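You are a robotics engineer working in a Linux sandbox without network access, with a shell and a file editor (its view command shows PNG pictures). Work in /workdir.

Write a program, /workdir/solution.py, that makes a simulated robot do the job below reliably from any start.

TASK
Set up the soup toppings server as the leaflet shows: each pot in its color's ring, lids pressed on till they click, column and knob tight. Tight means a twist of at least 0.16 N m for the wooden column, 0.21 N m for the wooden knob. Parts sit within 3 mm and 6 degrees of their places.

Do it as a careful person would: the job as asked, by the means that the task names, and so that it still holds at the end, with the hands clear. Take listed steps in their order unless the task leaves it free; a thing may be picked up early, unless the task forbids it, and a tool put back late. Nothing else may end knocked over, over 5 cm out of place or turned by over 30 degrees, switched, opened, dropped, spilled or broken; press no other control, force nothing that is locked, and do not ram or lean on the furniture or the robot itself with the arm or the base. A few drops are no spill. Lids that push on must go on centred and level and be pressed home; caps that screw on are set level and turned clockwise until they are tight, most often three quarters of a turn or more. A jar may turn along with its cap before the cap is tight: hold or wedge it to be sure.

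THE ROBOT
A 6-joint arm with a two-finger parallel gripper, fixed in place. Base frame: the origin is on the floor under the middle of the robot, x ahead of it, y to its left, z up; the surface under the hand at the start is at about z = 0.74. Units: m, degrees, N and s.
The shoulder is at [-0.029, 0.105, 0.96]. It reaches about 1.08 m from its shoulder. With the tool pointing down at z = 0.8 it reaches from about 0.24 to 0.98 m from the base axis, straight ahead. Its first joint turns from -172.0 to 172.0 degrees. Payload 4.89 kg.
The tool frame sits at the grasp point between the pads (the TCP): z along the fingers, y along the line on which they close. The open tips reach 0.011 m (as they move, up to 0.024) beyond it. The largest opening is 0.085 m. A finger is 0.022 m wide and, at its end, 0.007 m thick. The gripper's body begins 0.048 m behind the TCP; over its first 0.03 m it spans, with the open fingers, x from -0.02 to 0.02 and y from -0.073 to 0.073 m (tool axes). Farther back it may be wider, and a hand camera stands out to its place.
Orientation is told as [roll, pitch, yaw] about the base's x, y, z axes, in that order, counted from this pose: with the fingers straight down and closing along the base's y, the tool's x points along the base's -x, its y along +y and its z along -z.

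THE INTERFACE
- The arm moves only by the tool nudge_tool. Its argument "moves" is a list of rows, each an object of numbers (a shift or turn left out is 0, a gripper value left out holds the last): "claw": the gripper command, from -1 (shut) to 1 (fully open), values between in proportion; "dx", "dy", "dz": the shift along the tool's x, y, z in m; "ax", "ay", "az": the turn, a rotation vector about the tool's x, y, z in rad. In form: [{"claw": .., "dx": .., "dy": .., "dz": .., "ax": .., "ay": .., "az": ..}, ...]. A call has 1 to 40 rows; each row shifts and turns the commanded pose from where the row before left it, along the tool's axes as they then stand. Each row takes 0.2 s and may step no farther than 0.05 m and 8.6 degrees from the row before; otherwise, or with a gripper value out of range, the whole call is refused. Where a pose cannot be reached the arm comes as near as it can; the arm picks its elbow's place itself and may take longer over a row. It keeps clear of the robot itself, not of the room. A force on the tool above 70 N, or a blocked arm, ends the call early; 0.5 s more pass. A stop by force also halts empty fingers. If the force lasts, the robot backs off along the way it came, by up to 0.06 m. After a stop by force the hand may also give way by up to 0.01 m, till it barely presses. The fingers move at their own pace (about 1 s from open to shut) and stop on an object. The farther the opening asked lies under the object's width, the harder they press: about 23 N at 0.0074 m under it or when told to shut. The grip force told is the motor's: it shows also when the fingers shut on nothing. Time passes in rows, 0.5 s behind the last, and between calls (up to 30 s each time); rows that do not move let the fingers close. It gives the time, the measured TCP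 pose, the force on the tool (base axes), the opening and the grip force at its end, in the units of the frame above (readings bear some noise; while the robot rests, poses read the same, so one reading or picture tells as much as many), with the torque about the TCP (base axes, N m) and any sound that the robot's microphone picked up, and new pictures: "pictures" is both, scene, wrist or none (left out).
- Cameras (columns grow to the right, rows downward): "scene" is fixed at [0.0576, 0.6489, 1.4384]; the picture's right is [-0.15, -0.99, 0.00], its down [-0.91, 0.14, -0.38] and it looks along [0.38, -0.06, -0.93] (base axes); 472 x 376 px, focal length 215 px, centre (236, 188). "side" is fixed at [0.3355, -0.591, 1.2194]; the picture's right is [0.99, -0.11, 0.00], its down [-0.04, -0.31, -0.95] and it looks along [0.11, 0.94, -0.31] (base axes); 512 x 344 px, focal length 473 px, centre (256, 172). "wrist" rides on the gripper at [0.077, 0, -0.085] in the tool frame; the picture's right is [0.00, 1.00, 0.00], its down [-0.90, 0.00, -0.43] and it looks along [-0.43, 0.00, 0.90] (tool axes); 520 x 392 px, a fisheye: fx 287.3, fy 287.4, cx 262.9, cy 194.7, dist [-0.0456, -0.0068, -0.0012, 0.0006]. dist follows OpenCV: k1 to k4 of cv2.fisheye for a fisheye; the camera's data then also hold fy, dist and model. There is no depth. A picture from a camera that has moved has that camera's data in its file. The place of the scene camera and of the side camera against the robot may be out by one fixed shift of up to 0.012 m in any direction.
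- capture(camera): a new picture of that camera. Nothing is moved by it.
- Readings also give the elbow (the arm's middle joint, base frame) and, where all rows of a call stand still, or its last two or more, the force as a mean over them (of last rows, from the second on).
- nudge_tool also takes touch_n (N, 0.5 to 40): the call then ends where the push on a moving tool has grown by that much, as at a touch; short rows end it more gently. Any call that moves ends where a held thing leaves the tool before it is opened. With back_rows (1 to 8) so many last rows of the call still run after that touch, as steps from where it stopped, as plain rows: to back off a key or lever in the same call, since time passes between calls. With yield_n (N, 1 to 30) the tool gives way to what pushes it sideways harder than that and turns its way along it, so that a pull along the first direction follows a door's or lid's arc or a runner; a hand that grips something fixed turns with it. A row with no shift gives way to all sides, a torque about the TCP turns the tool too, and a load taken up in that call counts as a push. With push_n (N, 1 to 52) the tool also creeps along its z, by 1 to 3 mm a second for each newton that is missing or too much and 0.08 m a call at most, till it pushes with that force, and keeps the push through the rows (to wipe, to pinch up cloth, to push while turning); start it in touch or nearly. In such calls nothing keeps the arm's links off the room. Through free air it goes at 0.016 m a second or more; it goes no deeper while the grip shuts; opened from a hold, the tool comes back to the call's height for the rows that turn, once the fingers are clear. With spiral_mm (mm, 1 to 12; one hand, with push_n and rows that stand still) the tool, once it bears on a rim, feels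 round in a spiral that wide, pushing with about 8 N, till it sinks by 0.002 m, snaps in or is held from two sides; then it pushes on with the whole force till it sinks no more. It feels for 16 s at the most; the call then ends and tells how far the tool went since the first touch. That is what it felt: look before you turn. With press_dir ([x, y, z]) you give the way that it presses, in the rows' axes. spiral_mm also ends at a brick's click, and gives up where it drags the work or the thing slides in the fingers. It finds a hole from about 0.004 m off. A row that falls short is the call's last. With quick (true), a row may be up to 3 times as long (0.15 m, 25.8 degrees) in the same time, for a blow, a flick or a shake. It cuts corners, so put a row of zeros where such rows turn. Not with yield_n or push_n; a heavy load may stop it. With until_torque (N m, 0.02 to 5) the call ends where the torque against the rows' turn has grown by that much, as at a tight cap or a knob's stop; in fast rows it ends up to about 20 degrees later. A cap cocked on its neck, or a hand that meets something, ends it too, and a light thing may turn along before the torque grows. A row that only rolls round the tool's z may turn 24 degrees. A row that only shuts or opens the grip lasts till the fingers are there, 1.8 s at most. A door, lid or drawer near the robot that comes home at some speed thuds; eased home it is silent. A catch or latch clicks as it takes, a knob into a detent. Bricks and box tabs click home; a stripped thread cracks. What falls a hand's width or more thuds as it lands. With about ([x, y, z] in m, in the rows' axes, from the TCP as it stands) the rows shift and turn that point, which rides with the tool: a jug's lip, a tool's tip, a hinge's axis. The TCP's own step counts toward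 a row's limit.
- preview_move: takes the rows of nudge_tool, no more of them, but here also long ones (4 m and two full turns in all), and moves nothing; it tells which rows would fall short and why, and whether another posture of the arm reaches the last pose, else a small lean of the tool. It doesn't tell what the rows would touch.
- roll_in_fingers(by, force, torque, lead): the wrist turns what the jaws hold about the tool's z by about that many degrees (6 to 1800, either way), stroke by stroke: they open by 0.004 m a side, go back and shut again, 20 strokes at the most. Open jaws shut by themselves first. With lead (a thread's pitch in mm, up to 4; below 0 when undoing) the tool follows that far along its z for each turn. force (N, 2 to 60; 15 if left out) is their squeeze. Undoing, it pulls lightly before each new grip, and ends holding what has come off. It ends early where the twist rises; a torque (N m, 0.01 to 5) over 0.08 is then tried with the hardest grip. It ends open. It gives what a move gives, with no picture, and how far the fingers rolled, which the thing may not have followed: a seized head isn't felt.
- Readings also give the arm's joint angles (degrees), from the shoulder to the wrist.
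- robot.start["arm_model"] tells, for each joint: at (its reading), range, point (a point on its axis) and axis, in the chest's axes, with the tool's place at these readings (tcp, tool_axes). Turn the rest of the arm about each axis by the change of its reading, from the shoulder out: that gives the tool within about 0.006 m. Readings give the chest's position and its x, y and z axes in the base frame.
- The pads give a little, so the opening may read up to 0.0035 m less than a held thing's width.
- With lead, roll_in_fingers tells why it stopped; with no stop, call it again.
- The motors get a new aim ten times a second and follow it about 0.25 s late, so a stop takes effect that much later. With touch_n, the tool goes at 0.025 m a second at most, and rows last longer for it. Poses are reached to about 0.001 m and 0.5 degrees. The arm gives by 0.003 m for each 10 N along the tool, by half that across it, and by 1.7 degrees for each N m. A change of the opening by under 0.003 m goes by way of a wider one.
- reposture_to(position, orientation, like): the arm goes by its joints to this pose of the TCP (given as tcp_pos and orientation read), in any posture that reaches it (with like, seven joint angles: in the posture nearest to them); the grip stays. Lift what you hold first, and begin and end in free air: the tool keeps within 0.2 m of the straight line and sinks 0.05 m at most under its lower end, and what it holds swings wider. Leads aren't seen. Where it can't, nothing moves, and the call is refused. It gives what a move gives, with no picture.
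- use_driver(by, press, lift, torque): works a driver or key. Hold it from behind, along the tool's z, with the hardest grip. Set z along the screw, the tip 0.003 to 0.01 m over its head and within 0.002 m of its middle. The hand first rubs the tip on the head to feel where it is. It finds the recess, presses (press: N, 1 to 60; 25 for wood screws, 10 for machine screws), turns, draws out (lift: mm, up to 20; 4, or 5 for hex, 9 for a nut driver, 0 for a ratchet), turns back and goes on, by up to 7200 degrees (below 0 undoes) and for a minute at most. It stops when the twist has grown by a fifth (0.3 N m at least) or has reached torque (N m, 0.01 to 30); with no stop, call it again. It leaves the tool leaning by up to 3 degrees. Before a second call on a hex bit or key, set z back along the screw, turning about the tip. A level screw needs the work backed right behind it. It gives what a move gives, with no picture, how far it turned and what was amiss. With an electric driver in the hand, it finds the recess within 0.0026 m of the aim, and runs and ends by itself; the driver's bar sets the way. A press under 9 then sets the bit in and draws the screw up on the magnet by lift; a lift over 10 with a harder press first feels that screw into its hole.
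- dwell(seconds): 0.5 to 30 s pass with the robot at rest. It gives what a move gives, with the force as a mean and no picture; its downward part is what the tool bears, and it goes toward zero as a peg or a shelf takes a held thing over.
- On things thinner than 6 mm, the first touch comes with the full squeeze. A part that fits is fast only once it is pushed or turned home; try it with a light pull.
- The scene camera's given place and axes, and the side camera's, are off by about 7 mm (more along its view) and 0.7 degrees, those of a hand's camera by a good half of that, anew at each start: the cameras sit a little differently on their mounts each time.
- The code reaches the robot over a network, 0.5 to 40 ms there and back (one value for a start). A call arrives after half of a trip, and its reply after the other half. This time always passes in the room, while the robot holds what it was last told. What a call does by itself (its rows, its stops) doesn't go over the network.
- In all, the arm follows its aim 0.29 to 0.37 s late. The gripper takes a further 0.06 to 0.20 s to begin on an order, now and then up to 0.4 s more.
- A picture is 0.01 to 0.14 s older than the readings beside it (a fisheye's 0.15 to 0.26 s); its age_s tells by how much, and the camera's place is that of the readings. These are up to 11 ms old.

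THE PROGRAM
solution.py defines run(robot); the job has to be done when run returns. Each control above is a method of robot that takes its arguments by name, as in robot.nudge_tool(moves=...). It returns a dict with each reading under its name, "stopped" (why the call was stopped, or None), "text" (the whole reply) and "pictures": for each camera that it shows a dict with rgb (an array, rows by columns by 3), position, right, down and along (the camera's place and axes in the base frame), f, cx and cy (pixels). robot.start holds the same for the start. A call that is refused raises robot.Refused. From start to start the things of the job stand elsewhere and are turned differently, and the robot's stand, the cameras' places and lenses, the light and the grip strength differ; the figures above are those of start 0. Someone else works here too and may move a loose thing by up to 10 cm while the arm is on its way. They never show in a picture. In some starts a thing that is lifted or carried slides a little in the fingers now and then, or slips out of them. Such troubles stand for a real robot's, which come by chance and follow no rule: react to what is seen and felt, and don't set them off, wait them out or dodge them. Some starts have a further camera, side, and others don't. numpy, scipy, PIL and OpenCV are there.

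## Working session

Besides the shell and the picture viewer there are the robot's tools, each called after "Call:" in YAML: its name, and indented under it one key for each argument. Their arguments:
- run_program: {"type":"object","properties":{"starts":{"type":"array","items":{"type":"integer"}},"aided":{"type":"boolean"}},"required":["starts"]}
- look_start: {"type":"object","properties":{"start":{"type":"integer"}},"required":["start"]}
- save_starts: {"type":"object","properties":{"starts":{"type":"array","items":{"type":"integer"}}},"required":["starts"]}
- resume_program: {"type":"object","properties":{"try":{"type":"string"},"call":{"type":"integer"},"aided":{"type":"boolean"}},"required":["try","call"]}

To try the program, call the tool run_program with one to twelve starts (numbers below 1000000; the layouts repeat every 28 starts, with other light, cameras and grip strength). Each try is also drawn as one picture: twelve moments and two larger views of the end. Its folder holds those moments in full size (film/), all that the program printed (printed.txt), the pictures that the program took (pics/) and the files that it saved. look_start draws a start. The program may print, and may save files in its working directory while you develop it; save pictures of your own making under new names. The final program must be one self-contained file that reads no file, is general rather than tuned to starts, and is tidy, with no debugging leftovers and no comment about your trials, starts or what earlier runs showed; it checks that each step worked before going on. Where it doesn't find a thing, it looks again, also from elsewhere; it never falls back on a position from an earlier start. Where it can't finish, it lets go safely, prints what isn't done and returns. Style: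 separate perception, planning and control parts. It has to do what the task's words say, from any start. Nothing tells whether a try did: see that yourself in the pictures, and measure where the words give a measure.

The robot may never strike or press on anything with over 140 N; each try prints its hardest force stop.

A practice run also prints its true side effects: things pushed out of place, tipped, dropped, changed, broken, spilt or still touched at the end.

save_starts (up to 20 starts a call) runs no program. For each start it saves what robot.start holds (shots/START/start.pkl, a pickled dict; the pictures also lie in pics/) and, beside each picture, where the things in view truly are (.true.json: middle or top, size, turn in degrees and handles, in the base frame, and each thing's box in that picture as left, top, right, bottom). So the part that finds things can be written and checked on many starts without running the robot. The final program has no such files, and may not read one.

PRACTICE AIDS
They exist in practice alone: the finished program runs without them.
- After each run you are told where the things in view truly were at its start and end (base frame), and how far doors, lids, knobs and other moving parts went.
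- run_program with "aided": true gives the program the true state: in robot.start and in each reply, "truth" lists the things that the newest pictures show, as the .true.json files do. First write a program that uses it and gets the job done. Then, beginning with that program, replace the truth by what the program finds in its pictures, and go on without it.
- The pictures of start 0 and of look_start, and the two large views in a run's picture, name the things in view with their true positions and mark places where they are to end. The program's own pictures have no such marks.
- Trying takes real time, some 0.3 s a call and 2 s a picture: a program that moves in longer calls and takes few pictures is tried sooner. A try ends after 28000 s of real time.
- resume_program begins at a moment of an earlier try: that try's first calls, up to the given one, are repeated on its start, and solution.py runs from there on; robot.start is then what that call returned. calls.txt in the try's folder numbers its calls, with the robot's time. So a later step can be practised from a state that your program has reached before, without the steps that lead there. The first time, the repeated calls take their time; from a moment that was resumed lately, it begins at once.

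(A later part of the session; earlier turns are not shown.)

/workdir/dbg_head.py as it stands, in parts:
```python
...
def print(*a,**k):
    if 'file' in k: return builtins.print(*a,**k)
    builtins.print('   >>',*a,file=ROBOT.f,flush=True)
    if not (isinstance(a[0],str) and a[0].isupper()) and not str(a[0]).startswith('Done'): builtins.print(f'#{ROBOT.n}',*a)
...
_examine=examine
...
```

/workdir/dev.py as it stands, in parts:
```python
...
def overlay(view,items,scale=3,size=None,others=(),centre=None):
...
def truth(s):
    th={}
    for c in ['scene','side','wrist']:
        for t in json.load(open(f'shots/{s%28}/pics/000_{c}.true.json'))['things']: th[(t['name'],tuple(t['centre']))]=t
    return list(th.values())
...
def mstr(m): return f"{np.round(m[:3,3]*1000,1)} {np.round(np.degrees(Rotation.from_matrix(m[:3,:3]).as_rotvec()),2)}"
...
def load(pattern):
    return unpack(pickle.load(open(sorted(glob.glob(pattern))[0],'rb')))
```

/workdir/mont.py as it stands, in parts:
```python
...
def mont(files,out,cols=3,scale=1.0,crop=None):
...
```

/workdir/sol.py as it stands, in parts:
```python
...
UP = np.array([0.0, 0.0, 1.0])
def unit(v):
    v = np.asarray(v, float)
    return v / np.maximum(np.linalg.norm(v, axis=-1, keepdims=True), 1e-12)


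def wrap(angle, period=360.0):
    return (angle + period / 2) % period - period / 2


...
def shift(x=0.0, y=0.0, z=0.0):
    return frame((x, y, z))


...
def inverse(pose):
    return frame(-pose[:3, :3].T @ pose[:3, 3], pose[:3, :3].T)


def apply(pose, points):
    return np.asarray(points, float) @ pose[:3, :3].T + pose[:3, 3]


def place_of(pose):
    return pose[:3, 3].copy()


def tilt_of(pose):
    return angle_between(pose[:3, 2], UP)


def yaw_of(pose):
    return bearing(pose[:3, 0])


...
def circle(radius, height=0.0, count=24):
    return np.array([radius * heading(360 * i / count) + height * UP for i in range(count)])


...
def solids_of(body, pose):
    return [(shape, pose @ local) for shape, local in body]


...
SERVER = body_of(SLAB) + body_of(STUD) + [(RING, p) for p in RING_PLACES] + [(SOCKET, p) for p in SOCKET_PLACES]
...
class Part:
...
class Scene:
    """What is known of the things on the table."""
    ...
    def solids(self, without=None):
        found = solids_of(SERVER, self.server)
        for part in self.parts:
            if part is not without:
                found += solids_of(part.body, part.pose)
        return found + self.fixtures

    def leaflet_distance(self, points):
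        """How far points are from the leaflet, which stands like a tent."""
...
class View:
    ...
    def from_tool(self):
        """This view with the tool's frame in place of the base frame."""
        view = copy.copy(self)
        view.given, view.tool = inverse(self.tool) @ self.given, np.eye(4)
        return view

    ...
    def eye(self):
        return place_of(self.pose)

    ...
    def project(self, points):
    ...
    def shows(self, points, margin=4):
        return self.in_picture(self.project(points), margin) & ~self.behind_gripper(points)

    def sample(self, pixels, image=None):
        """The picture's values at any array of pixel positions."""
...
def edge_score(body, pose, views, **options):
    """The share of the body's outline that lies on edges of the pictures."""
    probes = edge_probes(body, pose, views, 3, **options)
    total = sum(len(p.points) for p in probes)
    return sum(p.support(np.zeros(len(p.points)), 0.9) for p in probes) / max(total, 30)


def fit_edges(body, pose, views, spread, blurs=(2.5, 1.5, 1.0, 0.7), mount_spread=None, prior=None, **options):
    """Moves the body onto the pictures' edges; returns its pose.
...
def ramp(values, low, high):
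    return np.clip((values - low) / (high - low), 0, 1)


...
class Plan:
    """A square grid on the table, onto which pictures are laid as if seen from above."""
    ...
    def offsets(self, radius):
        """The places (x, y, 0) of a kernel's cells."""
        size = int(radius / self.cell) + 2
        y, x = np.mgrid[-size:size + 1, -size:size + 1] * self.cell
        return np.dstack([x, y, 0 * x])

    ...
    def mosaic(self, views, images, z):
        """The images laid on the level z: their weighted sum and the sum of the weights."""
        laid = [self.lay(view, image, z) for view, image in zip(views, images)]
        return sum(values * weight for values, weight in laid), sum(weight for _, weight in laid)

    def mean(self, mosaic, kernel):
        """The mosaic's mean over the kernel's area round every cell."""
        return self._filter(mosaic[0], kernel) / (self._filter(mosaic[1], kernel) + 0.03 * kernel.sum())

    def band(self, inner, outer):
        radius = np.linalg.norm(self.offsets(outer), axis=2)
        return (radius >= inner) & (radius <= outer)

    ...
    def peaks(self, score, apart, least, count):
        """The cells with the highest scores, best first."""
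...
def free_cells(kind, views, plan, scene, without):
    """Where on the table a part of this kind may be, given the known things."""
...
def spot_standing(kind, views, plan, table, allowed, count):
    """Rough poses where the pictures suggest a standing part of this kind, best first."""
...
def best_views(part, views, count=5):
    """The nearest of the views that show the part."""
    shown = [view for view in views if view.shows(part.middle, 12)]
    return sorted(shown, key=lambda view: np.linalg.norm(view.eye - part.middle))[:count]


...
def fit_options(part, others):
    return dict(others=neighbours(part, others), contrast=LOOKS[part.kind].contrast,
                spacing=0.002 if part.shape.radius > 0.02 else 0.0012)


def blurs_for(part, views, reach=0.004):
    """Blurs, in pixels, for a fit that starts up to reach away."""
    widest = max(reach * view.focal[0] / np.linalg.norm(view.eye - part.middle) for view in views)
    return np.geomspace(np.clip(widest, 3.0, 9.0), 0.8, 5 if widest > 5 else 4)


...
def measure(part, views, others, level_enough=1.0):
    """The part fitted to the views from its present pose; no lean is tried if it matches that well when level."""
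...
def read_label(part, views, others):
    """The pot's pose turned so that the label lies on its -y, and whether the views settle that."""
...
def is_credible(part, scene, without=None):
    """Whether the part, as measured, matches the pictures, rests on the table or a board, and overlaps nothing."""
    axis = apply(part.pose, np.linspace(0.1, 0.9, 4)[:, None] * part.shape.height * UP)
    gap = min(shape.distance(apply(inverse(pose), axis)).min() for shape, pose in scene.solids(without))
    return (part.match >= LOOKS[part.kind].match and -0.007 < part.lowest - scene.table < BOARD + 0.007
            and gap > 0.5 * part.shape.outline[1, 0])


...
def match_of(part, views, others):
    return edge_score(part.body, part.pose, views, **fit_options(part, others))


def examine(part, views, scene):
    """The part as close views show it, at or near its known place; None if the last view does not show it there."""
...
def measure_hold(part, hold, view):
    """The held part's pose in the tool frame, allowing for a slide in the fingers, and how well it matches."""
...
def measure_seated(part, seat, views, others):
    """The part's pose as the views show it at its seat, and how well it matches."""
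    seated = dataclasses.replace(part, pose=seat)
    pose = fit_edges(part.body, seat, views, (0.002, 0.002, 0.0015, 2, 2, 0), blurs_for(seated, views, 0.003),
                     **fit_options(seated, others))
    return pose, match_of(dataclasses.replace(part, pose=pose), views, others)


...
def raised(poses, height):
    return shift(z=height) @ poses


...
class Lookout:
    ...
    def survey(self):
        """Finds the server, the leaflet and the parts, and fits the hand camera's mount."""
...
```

```bash
cd /workdir && grep '>>' runs/014_start3/trace.txt | cut -c1-200; head -30 runs/014_start0/calls.txt | cut -c1-150
```

```text
   >> DETECT pot 6 ['[0.455 0.58  0.74 ] t0 m0.57', '[0.104 0.773 0.74 ] t0 m0.49', '[0.194 0.887 0.74 ] t0 m0.49', '[0.241 0.61  0.746] t0 m0.48', '[0.425 0.915 0.74 ] t0 m0.44', '[0.229 0.454 0.74 ]
   >> DETECT lid 6 ['[ 0.616 -0.014  0.74 ] t0 m0.72', '[0.703 0.092 0.747] t0 m0.72', '[0.785 0.188 0.747] t0 m0.71', '[0.468 0.13  0.74 ] t0 m0.70', '[0.562 0.27  0.746] t0 m0.67', '[0.755 0.379 0.7
   >> DETECT dish 1 ['[0.588 0.531 0.741] t0 m0.35']
   >> DETECT column 1 ['[0.771 0.276 0.748] t0 m0.58']
   >> DETECT spoon 3 ['[0.35  0.732 0.749] t0 m0.39']
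   >> DETECT knob 1 ['[0.855 0.134 0.74 ] t0 m0.48']
   >> DETECT spoon 2 []
   >> Done: finding the parts.
   >> GRIP blue pot cost 0.3 pitch 0 open 0.064 turn 0
   >> EXAMINE blue pot [0.1035 0.7726 0.7402] [-0.1 -0.3 -0.2] t0 m0.66
   >> GRIP blue pot cost 0.2 pitch 0 open 0.064 turn 0
   >> HOLD blue pot [-1.   0.4  1.8] 0.0 m0.51
   >> SERVER [ 0.1 -0.3  0. ] -0.1 0.57
   >> SEATED blue pot [ 0.3  1.9 -1.8] 3.0 0.56
   >> LABEL blue pot 22.9 7.8 3
   >> SEATED blue pot [ 0.8 -1.7 -0.9] 2.9 0.63
   >> LABEL blue pot 3.0 7.9 3
   >> GRIP red pot cost 0.3 pitch 0 open 0.064 turn 0
   >> EXAMINE red pot [0.194  0.8872 0.74  ] [ 0.  -0.1  0. ] t0 m0.55
   >> GRIP red pot cost 0.2 pitch 0 open 0.064 turn 0
   >> HOLD red pot [-1.7 -0.5 15.3] 2.2 m0.49
   >> SERVER [-0.  -0.4  0. ] 0.06 0.52
   >> SEATED red pot [ 2.6 -2.1 -2.2] 3.3 0.6
   >> SEATED red pot [ 3.8  1.9 -1.2] 4.8 0.59
   >> SEATED red pot [ 4.6 -1.  -1.1] 4.6 0.58
   >> The red pot does not sit right; taking it again.
   >> GRIP red pot cost 0.5 pitch 0 open 0.064 turn 0
   >> EXAMINE red pot [0.4584 0.3341 0.7609] [-0.7 -0.  -0.2] t6 m0.57
   >> GRIP red pot cost 1.9 pitch 0 open 0.064 turn 0
   >> HOLD red pot [-3.2  2.1  1.1] 4.0 m0.36
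   >> SERVER [-0.1 -0.5  0. ] 0.06 0.51
   >> SEATED red pot [ 1.8 -0.1 -1.8] 3.0 0.63
   >> SEATED red pot [ 2.   2.8 -1.6] 4.1 0.63
   >> SEATED red pot [ 3.4 -0.1 -1.1] 4.4 0.59
   >> The red pot does not sit right; taking it again.
   >> GRIP red pot cost 0.5 pitch 0 open 0.064 turn 0
   >> EXAMINE red pot [0.4599 0.3341 0.7609] [-2.2  0.2 -0.1] t7 m0.58
   >> GRIP red pot cost 2.1 pitch 0 open 0.064 turn 0
   >> HOLD red pot [-3.5  1.9  0.5] 4.2 m0.39
   >> SERVER [-0.  -0.4  0. ] 0.05 0.51
   >> SEATED red pot [ 2.4  0.2 -1.3] 3.3 0.61
   >> SEATED red pot [ 2.5  3.1 -1.8] 4.5 0.62
   >> SEATED red pot [ 3.4  0.2 -1.3] 4.1 0.57
   >> The red pot does not sit right; taking it again.
   >> GRIP red pot cost 0.4 pitch 0 open 0.064 turn 0
   >> EXAMINE red pot [0.46   0.3339 0.7607] [-2.3 -0.1  0. ] t7 m0.58
   >> GRIP red pot cost 2.1 pitch 0 open 0.064 turn 0
   >> HOLD red pot [-4.1  2.5  0.8] 4.8 m0.38
   >> SERVER [-0.1 -0.6  0. ] 0.06 0.51
   >> SEATED red pot [ 1.9  0.3 -1.3] 3.3 0.61
   >> SEATED red pot [ 2.   2.7 -1.5] 4.5 0.62
   >> SEATED red pot [ 2.8  0.1 -1. ] 4.3 0.59
   >> The red pot does not sit right; taking it again.
   >> GRIP red pot cost 0.4 pitch 0 open 0.064 turn 0
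   >> EXAMINE red pot [0.4604 0.3343 0.761 ] [-2.6 -0.2 -0. ] t7 m0.56
   >> GRIP red pot cost 2.1 pitch 0 open 0.064 turn 0
   >> HOLD red pot [-4.5  2.7  0.6] 5.7 m0.41
   >> SERVER [-0.1 -0.2  0. ] 0.06 0.5
   >> SEATED red pot [ 0.7  1.1 -1.6] 2.5 0.64
   >> LABEL red pot 76.0 5.9 3
   >> SEATED red pot [-0.1 -1.7 -1.6] 2.5 0.57
   >> LABEL red pot -3.8 13.6 4
   >> SEATED red pot [ 1.8 -1.2 -1.4] 3.8 0.6
   >> SEATED red pot [ 2.5 -0.6 -1.3] 4.3 0.6
   >> SEATED red pot [ 3.  -0.8 -0.9] 4.6 0.6
   >> Stopped: the red pot has left its ring. Not done: the pots in their rings, the lids on the pots, the column, the dish, the knob, the spoons in their sockets.
1 2.0 s nudge_tool
2 4.5 s nudge_tool
3 5.3 s nudge_tool
4 8.4 s nudge_tool
5 9.3 s nudge_tool
6 11.6 s nudge_tool
7 12.4 s nudge_tool
8 14.7 s nudge_tool
9 15.5 s nudge_tool
10 17.8 s nudge_tool
11 18.6 s nudge_tool
12 20.9 s nudge_tool
13 21.8 s nudge_tool
14 25.2 s nudge_tool
15 26.0 s nudge_tool
16 28.3 s nudge_tool
17 29.1 s nudge_tool
18 31.4 s nudge_tool
19 32.3 s nudge_tool
20 34.5 s nudge_tool
21 35.4 s nudge_tool
22 37.7 s nudge_tool
23 38.5 s nudge_tool
24 45.5 s nudge_tool
25 46.4 s nudge_tool
26 48.8 s nudge_tool
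27 49.7 s nudge_tool
28 52.2 s nudge_tool
29 53.0 s nudge_tool
30 54.7 s nudge_tool
```

```bash
cd /workdir && ls runs/014_start3/*.pkl | xargs -n1 basename | tr '\n' ' '; cat mont.py; python3 - <<'E'
from dev import *
part,seat,views=load('runs/014_start3/d0138_seated.pkl')
print(place_of(seat),mstr(views[0].mount))
sc=load('runs/014_start3/d0142_examine.pkl')[2] if glob.glob('runs/014_start3/d0142_examine.pkl') else None
ims=[]
for v in views:
    ims.append(overlay(v,[(part.body,seat)],4,420,centre=place_of(seat)+0.024*UP))
for v in views:
    pose,m=measure_seated(part,seat,views,[])
    ims.append(overlay(v,[(part.body,pose)],4,420,centre=place_of(seat)+0.024*UP))
cv2.imwrite('v/a.png',np.vstack([np.hstack(ims[:3]),np.hstack(ims[3:])]))
E
```

```text
d0035_detect_pot.pkl d0059_examine.pkl d0067_hold.pkl d0097_seated.pkl d0109_seated.pkl d0117_examine.pkl d0126_hold.pkl d0134_seated.pkl d0136_seated.pkl d0138_seated.pkl d0142_examine.pkl d0149_hold.pkl d0158_seated.pkl d0160_seated.pkl d0162_seated.pkl d0166_examine.pkl d0173_hold.pkl d0181_seated.pkl d0183_seated.pkl d0185_seated.pkl d0189_examine.pkl d0196_hold.pkl d0214_seated.pkl d0216_seated.pkl d0218_seated.pkl d0222_examine.pkl d0229_hold.pkl d0239_seated.pkl d0252_seated.pkl d0266_seated.pkl d0268_seated.pkl d0270_seated.pkl import sys,cv2,numpy as np
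def mont(files,out,cols=3,scale=1.0,crop=None):
    ims=[]
    for f in files:
        im=cv2.imread(f) if isinstance(f,str) else f
        if crop: im=im[crop[1]:crop[3],crop[0]:crop[2]]
        im=cv2.resize(im,None,fx=scale,fy=scale,interpolation=cv2.INTER_CUBIC if scale>1 else cv2.INTER_AREA)
        if isinstance(f,str): cv2.putText(im,f.split('/')[-1][:-4],(4,14),0,0.5,(0,255,255),1)
        ims.append(im)
    h=max(i.shape[0] for i in ims);w=max(i.shape[1] for i in ims)
    ims=[cv2.copyMakeBorder(i,0,h-i.shape[0],0,w-i.shape[1],0) for i in ims]
    while len(ims)%cols: ims.append(np.zeros_like(ims[0]))
    cv2.imwrite(out,np.vstack([np.hstack(ims[i:i+cols]) for i in range(0,len(ims),cols)]))
if __name__=='__main__':
    mont(sys.argv[4:],sys.argv[1],int(sys.argv[2]),float(sys.argv[3]))
[0.4627 0.336  0.762 ] [ 2.2 -4.7 -4.7] [-0.17 -0.01  0.21]
```

View /workdir/v/a.png

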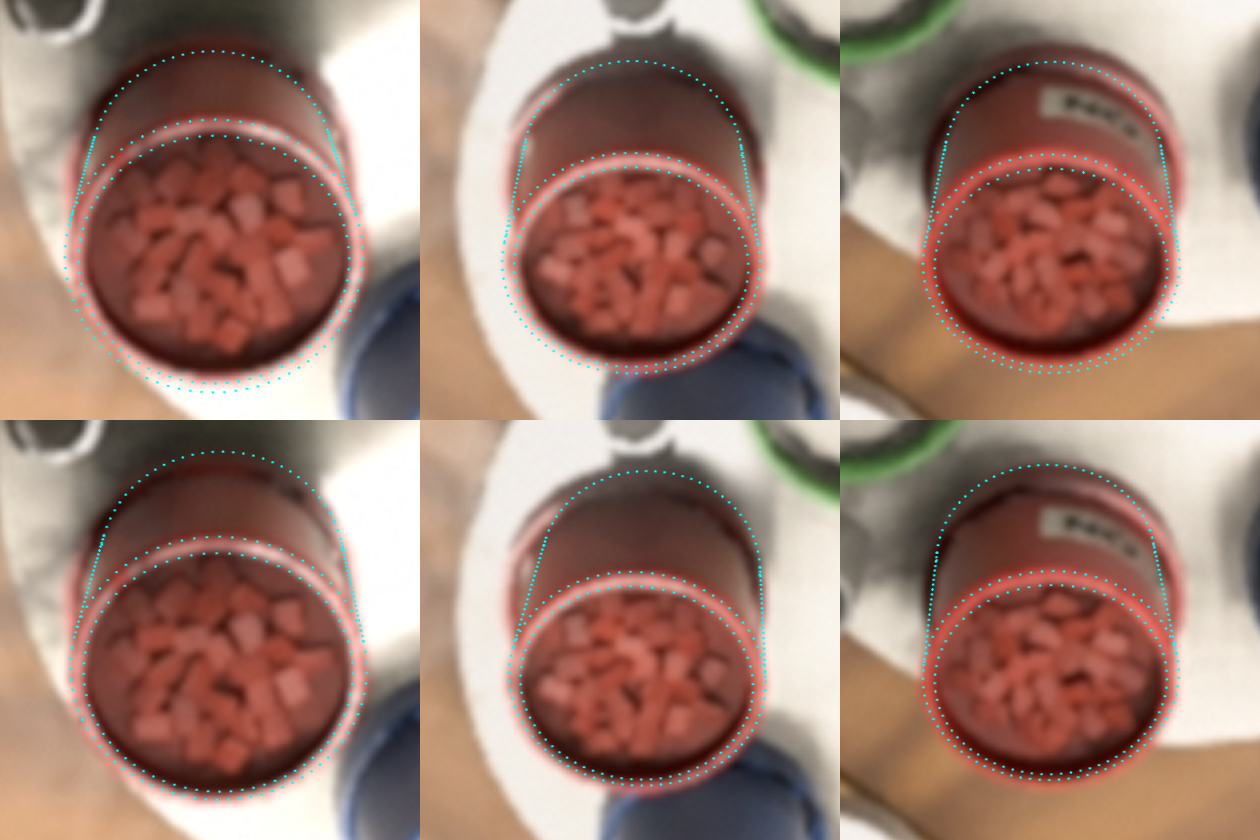

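```bash
cd /workdir && python3 - <<'E'
from dev import *
import os
# unwrap pot walls from the label views in run 014 start0 (seated dumps have only first view) -> use pics + json
rows=[]
for f in sorted(glob.glob('runs/014_start*/d*_examine.pkl')):
    part,views,sc=load(f)
    if part.kind!='pot' or part.pose[2,3]>0.755: continue
    s=examine(part,views,sc)
    if s is None: continue
    hs=np.arange(0.044,0.006,-0.0008)
    tot=0;W=0
    for v in s.views:
        pts=apply(s.pose,np.array([circle(0.0252,h,360) for h in hs]))
        facing=np.sum(unit(v.eye-pts)*(circle(1.0,0,360)@s.pose[:3,:3].T),axis=2)
        w=(ramp(facing,0.1,0.8)*v.shows(pts)/np.linalg.norm(v.eye-pts,axis=2))**3
        tot=tot+v.sample(v.project(pts))*w[...,None];W=W+w
    im=(tot/np.maximum(W,1e-9)[...,None]).astype(np.uint8)[:,:,::-1]
    im=cv2.resize(im,None,fx=3,fy=2)
    p,m=read_label(s,s.views,sc.solids(part))
    cv2.putText(im,f'{f[5:22]} {part.name} {yaw_of(p):.0f} {m:.1f}',(4,12),0,0.45,(255,255,255),1)
    rows.append(im)
cv2.imwrite('v/a.png',np.vstack(rows))
part,hold,view=load('runs/014_start3/d0126_hold.pkl')
h,m=measure_hold(part,hold,view)
v=view.from_tool()
part2,hold2,view2=load('runs/014_start0/d0295_hold.pkl')
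h2,m=measure_hold(part2,hold2,view2);v2=view2.from_tool()
cv2.imwrite('v/b.png',np.hstack([overlay(v,[(part.body,h)],2,480),overlay(v2,[(part2.body,hold2)],2,480),overlay(v2,[(part2.body,h2)],2,480)]))
E
```

```text
(no output)
```

View /workdir/v/a.png

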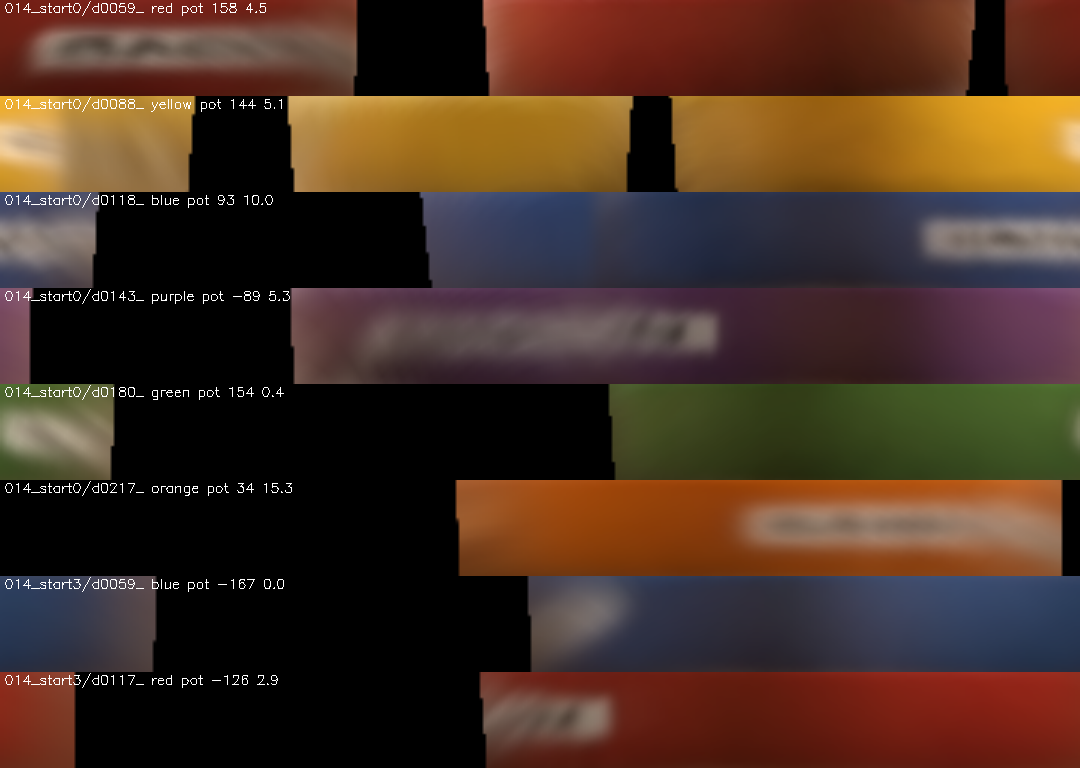

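View /workdir/v/b.png

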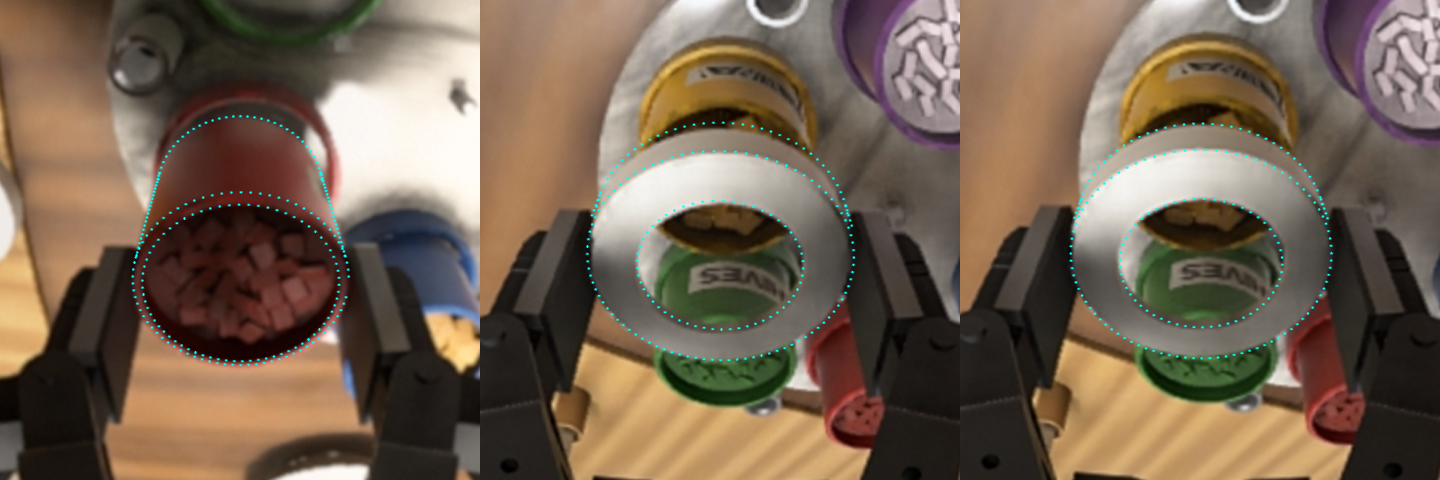

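```bash
cd /workdir && cat > t_sp.py <<'E'
from dev import *
import os,time
for run,s in [('014',0),('014',3)]:
    views,sc,_=load(f'runs/{run}_start{s}/d*_detect_pot.pkl')
    sc2=load(f'runs/{run}_start{s}/d*_examine.pkl')[2]
    sc2.parts=[p for p in sc2.parts if p.kind not in('spoon','knob')]
    plan=Plan(place_of(sc.server),0.72)
    allowed=free_cells('spoon',views,plan,sc2,None)
    others=sc2.solids()
    masked=[v.masked(others) for v in views]
    c=spot_standing('spoon',masked,plan,sc.table,allowed,9)
    print(s,[np.round(place_of(p)[:2],3) for p in c])
    ims=[]
    for t in truth(s):
        if 'spoon' not in t['name']: continue
        xy=np.array(t['centre'][:2]); cell=np.unravel_index(np.argmin(np.linalg.norm(plan.xy-xy,axis=2)),allowed.shape)
        part=Part('spoon',shift(*xy,.748),in_holder=True)
        sh=best_views(part,views)
        m=measure(part,sh,others,0.38)
        print(xy,'allowed',allowed[cell],'leaf',sc.leaflet_distance(np.r_[xy,.74]).round(3),len(sh),'m',round(m.match,2),np.round(place_of(m.pose),3),is_credible(m,sc2))
        ims+=[overlay(v,[(part.body,part.pose)],2,200,centre=part.middle) for v in (sh+sh)[:5]]
    mont(ims,f'v/sp{s}.png',5)
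mont(['v/sp0.png','v/sp3.png'],'v/a.png',1)
E
python3 - < t_sp.py
```

```text
0 [array([ 0.495, -0.112]), array([0.25 , 0.421]), array([0.358, 0.028]), array([0.703, 0.328]), array([0.058, 0.511]), array([-0.017,  0.576]), array([0.338, 0.051]), array([0.14 , 0.671]), array([0.273, 0.801])]
[0.219 0.863] allowed True leaf 0.206 5 m 0.47 [0.219 0.864 0.749] True
[0.279 0.803] allowed True leaf 0.136 5 m 0.54 [0.279 0.803 0.748] True
[0.339 0.743] allowed True leaf 0.096 5 m 0.56 [0.339 0.743 0.748] True
3 [array([0.36 , 0.018]), array([0.775, 0.258]), array([0.162, 0.89 ]), array([0.215, 0.593]), array([ 0.54, -0.16]), array([0.345, 0.73 ]), array([ 0.36 , -0.012]), array([0.047, 0.288]), array([0.07 , 0.765])]
[0.29  0.792] allowed True leaf 0.189 3 m 0.42 [0.29  0.792 0.747] True
[0.35  0.732] allowed True leaf 0.122 5 m 0.39 [0.35  0.732 0.749] True
[0.41  0.672] allowed True leaf 0.092 5 m 0.43 [0.41  0.672 0.748] True
```

View /workdir/v/a.png

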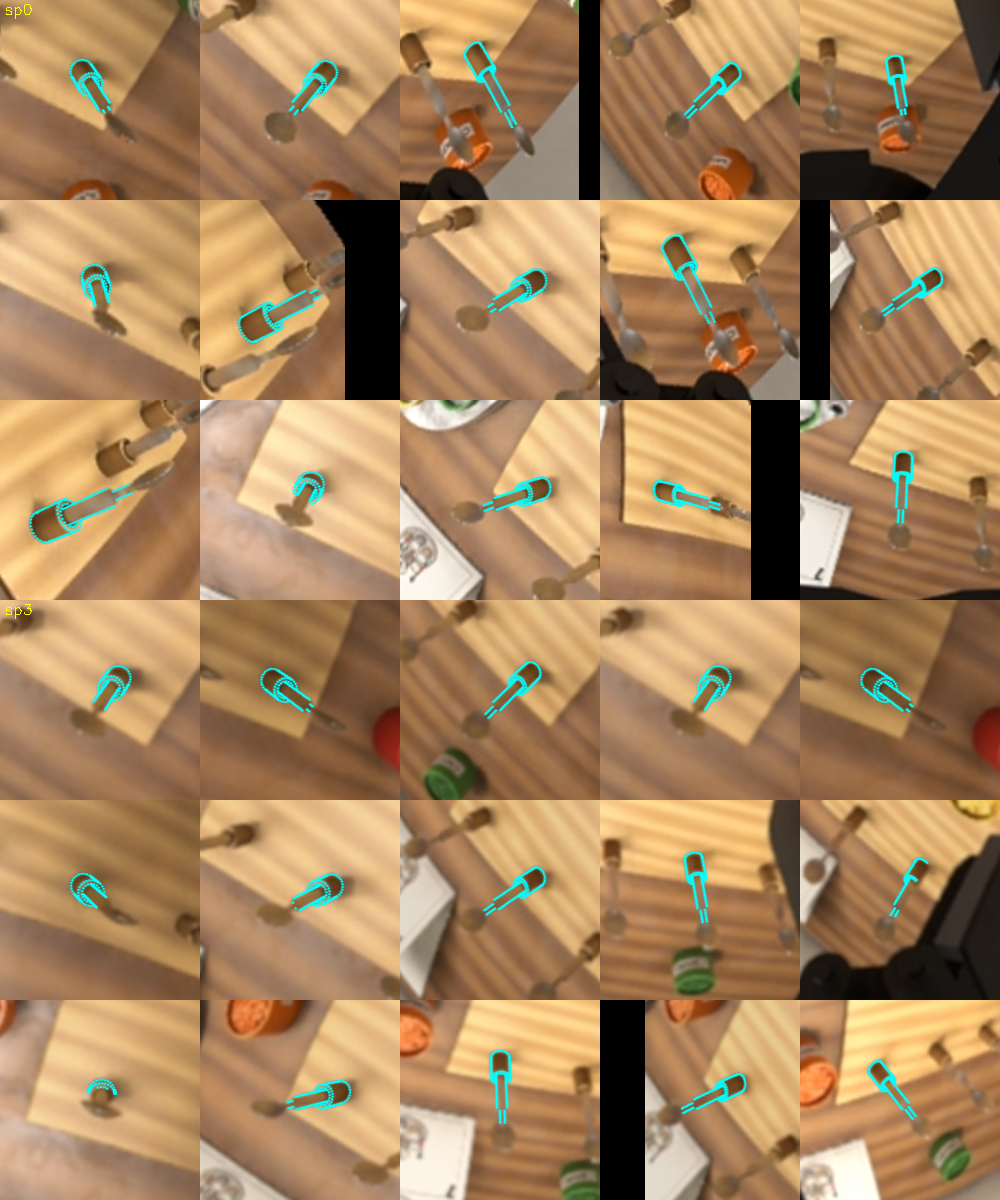

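```bash
cd /workdir && cat t_surv.py | head -50; ls v/scene*.pkl | tr '\n' ' '
```

```text
from dev import *
import time,sys,os
CAL=pickle.load(open('calib.pkl','rb'))
for s in eval(os.environ.get('S','SURV')):
    if s==15: continue
    S,m=CAL[s];V=survey(s,m);T=truth(s);t0=time.time()
    sc=Scene(S);b=bearing(place_of(S)-[.06,0,0])
    sc.leaflet,ls=find_leaflet(V[:8],S,b)
    plan=Plan(place_of(S),.72);line=f'{s}'
    for kind,n in COUNTS.items():
        f=detect(kind,V,plan,sc,n);line+=f' {kind}:'
        if kind=='pot': name_colours(f[:n],list(HUES),sc.solids())
        for j,p in enumerate(f[:n+1]):
            t=min(T,key=lambda t:flat_distance(t['centre'],p.middle));d=np.linalg.norm(t['centre']-p.middle)
            tag=t['name'].split()[-1] if d<.03 else '?'
            line+='|' if j==n else ' '
            line+=f"{'' if tag==kind else tag[0]}{p.match*100:.0f}"
            if tag==kind and (d>.003 or abs(t['tilt']-tilt_of(p.pose))>4): line+=f"({d*1000:.0f},t{t['tilt']}/{tilt_of(p.pose):.0f})"
            if tag==kind=='pot' and dict(cheese='yellow',chives='green',bacon='red',croutons='blue',carrot='orange',onion='purple')[t['name'].split()[0]]!=p.colour: line+='COL!'
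            if kind in('knob',) and j==0: line+=f"{place_of(p.pose).round(3)}t{tilt_of(p.pose):.0f}"
        sc.parts+=f[:n]
    print(line,f'{time.time()-t0:.0f}s',flush=True)
    pickle.dump((S,sc.leaflet,[(p.kind,p.pose,p.colour) for p in sc.parts]),open(f'v/scene{s}.pkl','wb'))
v/scene1.pkl v/scene10.pkl v/scene11.pkl v/scene12.pkl v/scene16.pkl v/scene19.pkl v/scene2.pkl v/scene21.pkl v/scene3.pkl v/scene4.pkl v/scene5.pkl v/scene6.pkl v/scene7.pkl v/scene8.pkl v/scene9.pkl 
```

```bash
cd /workdir && cat > t_sp.py <<'E'
from dev import *
import sol,os,time
CAL=pickle.load(open('calib.pkl','rb'))
def data():
    for run,s in [('014',0),('014',3)]:
        views,sc,_=load(f'runs/{run}_start{s}/d*_detect_pot.pkl')
        sc=load(f'runs/{run}_start{s}/d*_examine.pkl')[2]
        sc.parts=[p for p in sc.parts if p.kind not in('spoon','knob')]
        yield s,views,sc
    for s in [1,2,4,6,7,9,11,16,21]:
        S,m=CAL[s];V=survey(s,m)
        S,L,P=pickle.load(open(f'v/scene{s}.pkl','rb'))
        yield s,V,Scene(S,L,[Part(k,p,c) for k,p,c in P if k not in('spoon','knob')])
def quad(plan,mos,inner,outer):
    off=plan.offsets(outer); ang=np.degrees(np.arctan2(off[...,1],off[...,0])); band=plan.band(inner,outer)
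    return [plan.mean(mos,band&(np.abs(wrap(ang-a))<=45)) for a in range(0,360,90)]
for s,views,sc in data():
    plan=Plan(place_of(sc.server),0.72)
    allowed=free_cells('spoon',views,plan,sc,None)
    masked=[v.masked(sc.solids()) for v in views]
    T=[np.array(t['centre'][:2]) for t in truth(s) if 'spoon' in t['name']]
    line=f'{s}'
    for name,feat in (('dk',darkness),('dw',dark_wood)):
        F=[feat(v) for v in masked]
        mos=[plan.mosaic(masked,F,sc.table+0.004+h) for h in (0.01,0.022)]
        for q in (0,1):
            c=[np.clip(plan.mean(m,plan.band(0,0.007))-(np.max(quad(plan,m,0.012,0.022),axis=0) if q else plan.mean(m,plan.band(0.012,0.022))),0,1) for m in mos]
            score=(np.mean(c,0)+np.min(c,0))/2
            pk=plan.peaks(score*allowed,0.03,0.02,40)
            ranks=[next((i for i,p in enumerate(pk) if np.linalg.norm(plan.xy[p]-t)<0.009),99) for t in T]
            line+=f' | {name}{q} {sorted(ranks)} {min(score[pk[r]] if r<99 else 0 for r in ranks):.2f}'
    print(line,flush=True)
E
python3 - < t_sp.py
```

```text
0 | dk0 [8, 9, 14] 0.41 | dk1 [3, 7, 9] 0.35 | dw0 [2, 3, 6] 0.50 | dw1 [2, 4, 5] 0.43
3 | dk0 [5, 11, 14] 0.40 | dk1 [2, 6, 7] 0.34 | dw0 [1, 2, 8] 0.42 | dw1 [1, 2, 4] 0.39
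1 | dk0 [5, 7, 8] 0.54 | dk1 [3, 4, 6] 0.47 | dw0 [4, 5, 6] 0.57 | dw1 [0, 1, 2] 0.49
2 | dk0 [3, 7, 12] 0.47 | dk1 [2, 3, 4] 0.42 | dw0 [2, 4, 6] 0.50 | dw1 [1, 2, 3] 0.45
4 | dk0 [7, 8, 14] 0.47 | dk1 [2, 3, 5] 0.41 | dw0 [5, 6, 10] 0.46 | dw1 [2, 4, 6] 0.41
6 | dk0 [1, 3, 99] 0.00 | dk1 [0, 2, 3] 0.46 | dw0 [0, 2, 3] 0.62 | dw1 [0, 1, 2] 0.53
7 | dk0 [2, 5, 6] 0.60 | dk1 [0, 3, 4] 0.50 | dw0 [1, 3, 4] 0.64 | dw1 [0, 2, 3] 0.50
9 | dk0 [0, 1, 99] 0.00 | dk1 [0, 1, 99] 0.00 | dw0 [0, 1, 99] 0.00 | dw1 [0, 1, 5] 0.37
11 | dk0 [1, 2, 4] 0.59 | dk1 [0, 1, 2] 0.49 | dw0 [0, 2, 3] 0.63 | dw1 [0, 1, 2] 0.52
16 | dk0 [3, 4, 7] 0.55 | dk1 [0, 1, 2] 0.50 | dw0 [0, 1, 4] 0.60 | dw1 [0, 2, 3] 0.53
21 | dk0 [0, 1, 4] 0.63 | dk1 [0, 1, 2] 0.53 | dw0 [0, 1, 2] 0.66 | dw1 [0, 1, 2] 0.55
```

```bash
cd /workdir && python3 - <<'E'
from dev import *
for f in sorted(glob.glob('runs/014_start*/d*_hold.pkl')):
    part,hold,view=load(f)
    v=copy.copy(view); b=inverse(view.tool@hold); v.given=b@view.given; v.tool=b@view.tool
    o=fit_options(part,[]);I=np.eye(4)
    m0=edge_score(part.body,I,[v],**o)
    p=fit_edges(part.body,I,[v],(0.002,0.002,0,0,0,0),(4,2.5,1.5,1,0.8),**o); m1=edge_score(part.body,p,[v],**o)
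    p2=fit_edges(part.body,I,[v],(0.002,0.002,0.002,0,0,0),(4,2.5,1.5,1,0.8),**o); m2=edge_score(part.body,p2,[v],**o)
    h,m3=measure_hold(part,hold,view); q=inverse(hold)@h
    print(f[5:22],part.name,f'{m0:.2f} | xy {np.round(place_of(p)*1000,1)} {m1:.2f} | xyz {np.round(place_of(p2)*1000,1)} {m2:.2f} | free {np.round(place_of(q)*1000,1)} t{tilt_of(q):.1f} {m3:.2f}')
E
```

```text
014_start0/d0068_ red pot 0.29 | xy [ 0.7  0.8 -0. ] 0.54 | xyz [ 0.6  0.2 -1. ] 0.58 | free [ 0.6  0.2 -1.1] t0.1 0.58
014_start0/d0096_ yellow pot 0.42 | xy [ 0.1  0.6 -0. ] 0.57 | xyz [ 0.5  0.3 -0.8] 0.59 | free [ 0.6  0.3 -0.8] t0.2 0.60
014_start0/d0126_ blue pot 0.41 | xy [-0.5  0.3 -0. ] 0.54 | xyz [-0.2  0.5 -0.6] 0.56 | free [ 0.   0.3 -0.6] t0.5 0.57
014_start0/d0151_ purple pot 0.35 | xy [ 1.1 -0.3 -0. ] 0.48 | xyz [ 0.8 -0.3 -0.5] 0.49 | free [ 0.3 -0.2 -0.4] t0.8 0.50
014_start0/d0188_ green pot 0.32 | xy [-0.6  0.8 -0. ] 0.56 | xyz [-0.2  0.6 -0.8] 0.58 | free [-0.1  0.4 -0.7] t0.4 0.59
014_start0/d0226_ orange pot 0.57 | xy [-0.  -0.2 -0. ] 0.57 | xyz [ 0.6  1.6 -0.7] 0.60 | free [ 1.1  2.5 -0.8] t0.8 0.65
014_start0/d0295_ lid 0.33 | xy [-0.9  0.3 -0. ] 0.45 | xyz [-1.4  1.1 -1.4] 0.51 | free [-1.9  1.5 -2. ] t2.3 0.57
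014_start3/d0067_ blue pot 0.36 | xy [ 0.4  0.2 -0. ] 0.44 | xyz [ 0.5 -0.9 -1.7] 0.51 | free [ 0.5 -0.9 -1.8] t0.0 0.51
014_start3/d0126_ red pot 0.12 | xy [ 4.4 -0.8 -0. ] 0.18 | xyz [ 2.8 -0.6 -5.4] 0.22 | free [ -1.7   0.2 -15.3] t2.2 0.49
014_start3/d0149_ red pot 0.24 | xy [-0.5 -2.7 -0. ] 0.30 | xyz [-1.1 -3.  -0.6] 0.30 | free [-2.3 -3.1 -1.1] t4.0 0.36
014_start3/d0173_ red pot 0.21 | xy [-1.8 -1.2 -0. ] 0.29 | xyz [-2.5 -2.2 -1.1] 0.28 | free [-2.6 -3.  -0.5] t4.2 0.39
014_start3/d0196_ red pot 0.21 | xy [-1.6 -1.3 -0. ] 0.28 | xyz [-2.  -1.8 -0.7] 0.28 | free [-3.  -3.7 -0.8] t4.8 0.38
014_start3/d0229_ red pot 0.20 | xy [-1.3 -1.9 -0. ] 0.27 | xyz [-2.9 -3.3 -1.7] 0.30 | free [-2.6 -4.6 -0.6] t5.7 0.41
```

```bash
cd /workdir && python3 - <<'E'
from dev import *
for f in sorted(glob.glob('runs/014_start*/d*_seated.pkl')):
    part,seat,views=load(f)
    if len(views)==2: continue
    sc=load(f[:f.rindex('/')]+'/d*_examine.pkl')[2]
    others=solids_of(SERVER,sc.server)
    line=f'{f[5:22]} {part.name} n{len(views)}'
    for dz in (0,-0.005):
        s=raised(seat,dz)
        p=dataclasses.replace(part,pose=s)
        pose=fit_edges(part.body,s,views,(0.002,0.002,0.002,0,0,0),blurs_for(p,views,0.003),**fit_options(p,others))
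        line+=f' | {np.round((place_of(pose)-place_of(s))*1000,1)} {match_of(dataclasses.replace(part,pose=pose),views,others):.2f}'
    print(line)
E
```

```text
014_start0/d0080_ red pot n1 | [ 0.4 -0.4 -0.8] 0.64 | [ 0.6 -0.7  3.2] 0.63
014_start0/d0108_ yellow pot n1 | [ 0.9  0.1 -0.7] 0.58 | [1.1 0.2 3.7] 0.58
014_start0/d0135_ blue pot n1 | [ 0.   0.9 -1.5] 0.59 | [0.2 1.2 2.7] 0.59
014_start0/d0160_ purple pot n1 | [-0.1  0.7 -0.1] 0.59 | [-0.3  0.5  4.2] 0.58
014_start0/d0196_ green pot n1 | [ 0.4  0.2 -0.8] 0.62 | [0.6 0.3 3.4] 0.62
014_start0/d0208_ green pot n1 | [ 0.5  0.4 -1. ] 0.61 | [0.8 0.4 3.3] 0.61
014_start0/d0258_ orange pot n1 | [ 0.   0.1 -1.4] 0.72 | [-0.1  0.5  3.2] 0.72
014_start0/d0267_ orange pot n1 | [ 0.5  1.4 -1. ] 0.64 | [0.8 1.4 3.3] 0.64
014_start0/d0279_ orange pot n1 | [ 0.   0.7 -1.4] 0.64 | [0.4 0.7 2.7] 0.63
014_start3/d0097_ blue pot n1 | [-0.9  0.1 -1.7] 0.50 | [-1.3  0.4  1.8] 0.49
014_start3/d0109_ blue pot n1 | [ 0.9  2.1 -1.6] 0.57 | [1.3 2.3 2.4] 0.57
014_start3/d0134_ red pot n1 | [-0.3  0.9 -3.4] 0.53 | [ 0.1  1.4 -0.1] 0.56
014_start3/d0138_ red pot n3 | [-0.9 -0.  -0.7] 0.47 | [-0.5  0.4  2.3] 0.45
014_start3/d0158_ red pot n1 | [ 1.4  0.4 -3.2] 0.60 | [1.6 0.6 0.9] 0.62
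014_start3/d0162_ red pot n3 | [ 0.7 -0.3 -1. ] 0.50 | [ 1.1 -0.   2.5] 0.48
014_start3/d0181_ red pot n1 | [ 1.1  0.2 -2.7] 0.56 | [1.5 0.5 1.2] 0.57
014_start3/d0185_ red pot n3 | [ 0.3 -0.5 -0.7] 0.50 | [ 0.5 -0.4  3.8] 0.50
014_start3/d0214_ red pot n1 | [ 1.4  0.6 -2.5] 0.53 | [1.7 0.9 1.6] 0.54
014_start3/d0218_ red pot n3 | [ 0.8  0.1 -0.6] 0.48 | [1.  0.2 3.8] 0.49
014_start3/d0239_ red pot n1 | [ 0.5  1.  -2.4] 0.58 | [0.7 1.3 1.8] 0.58
014_start3/d0252_ red pot n1 | [ 1.4  0.5 -2.2] 0.57 | [1.8 0.2 1.5] 0.55
014_start3/d0266_ red pot n1 | [ 1.2  1.8 -2.7] 0.56 | [1.4 2.1 1.3] 0.56
014_start3/d0270_ red pot n3 | [ 0.5  1.  -0.7] 0.49 | [0.6 1.1 4. ] 0.49
```

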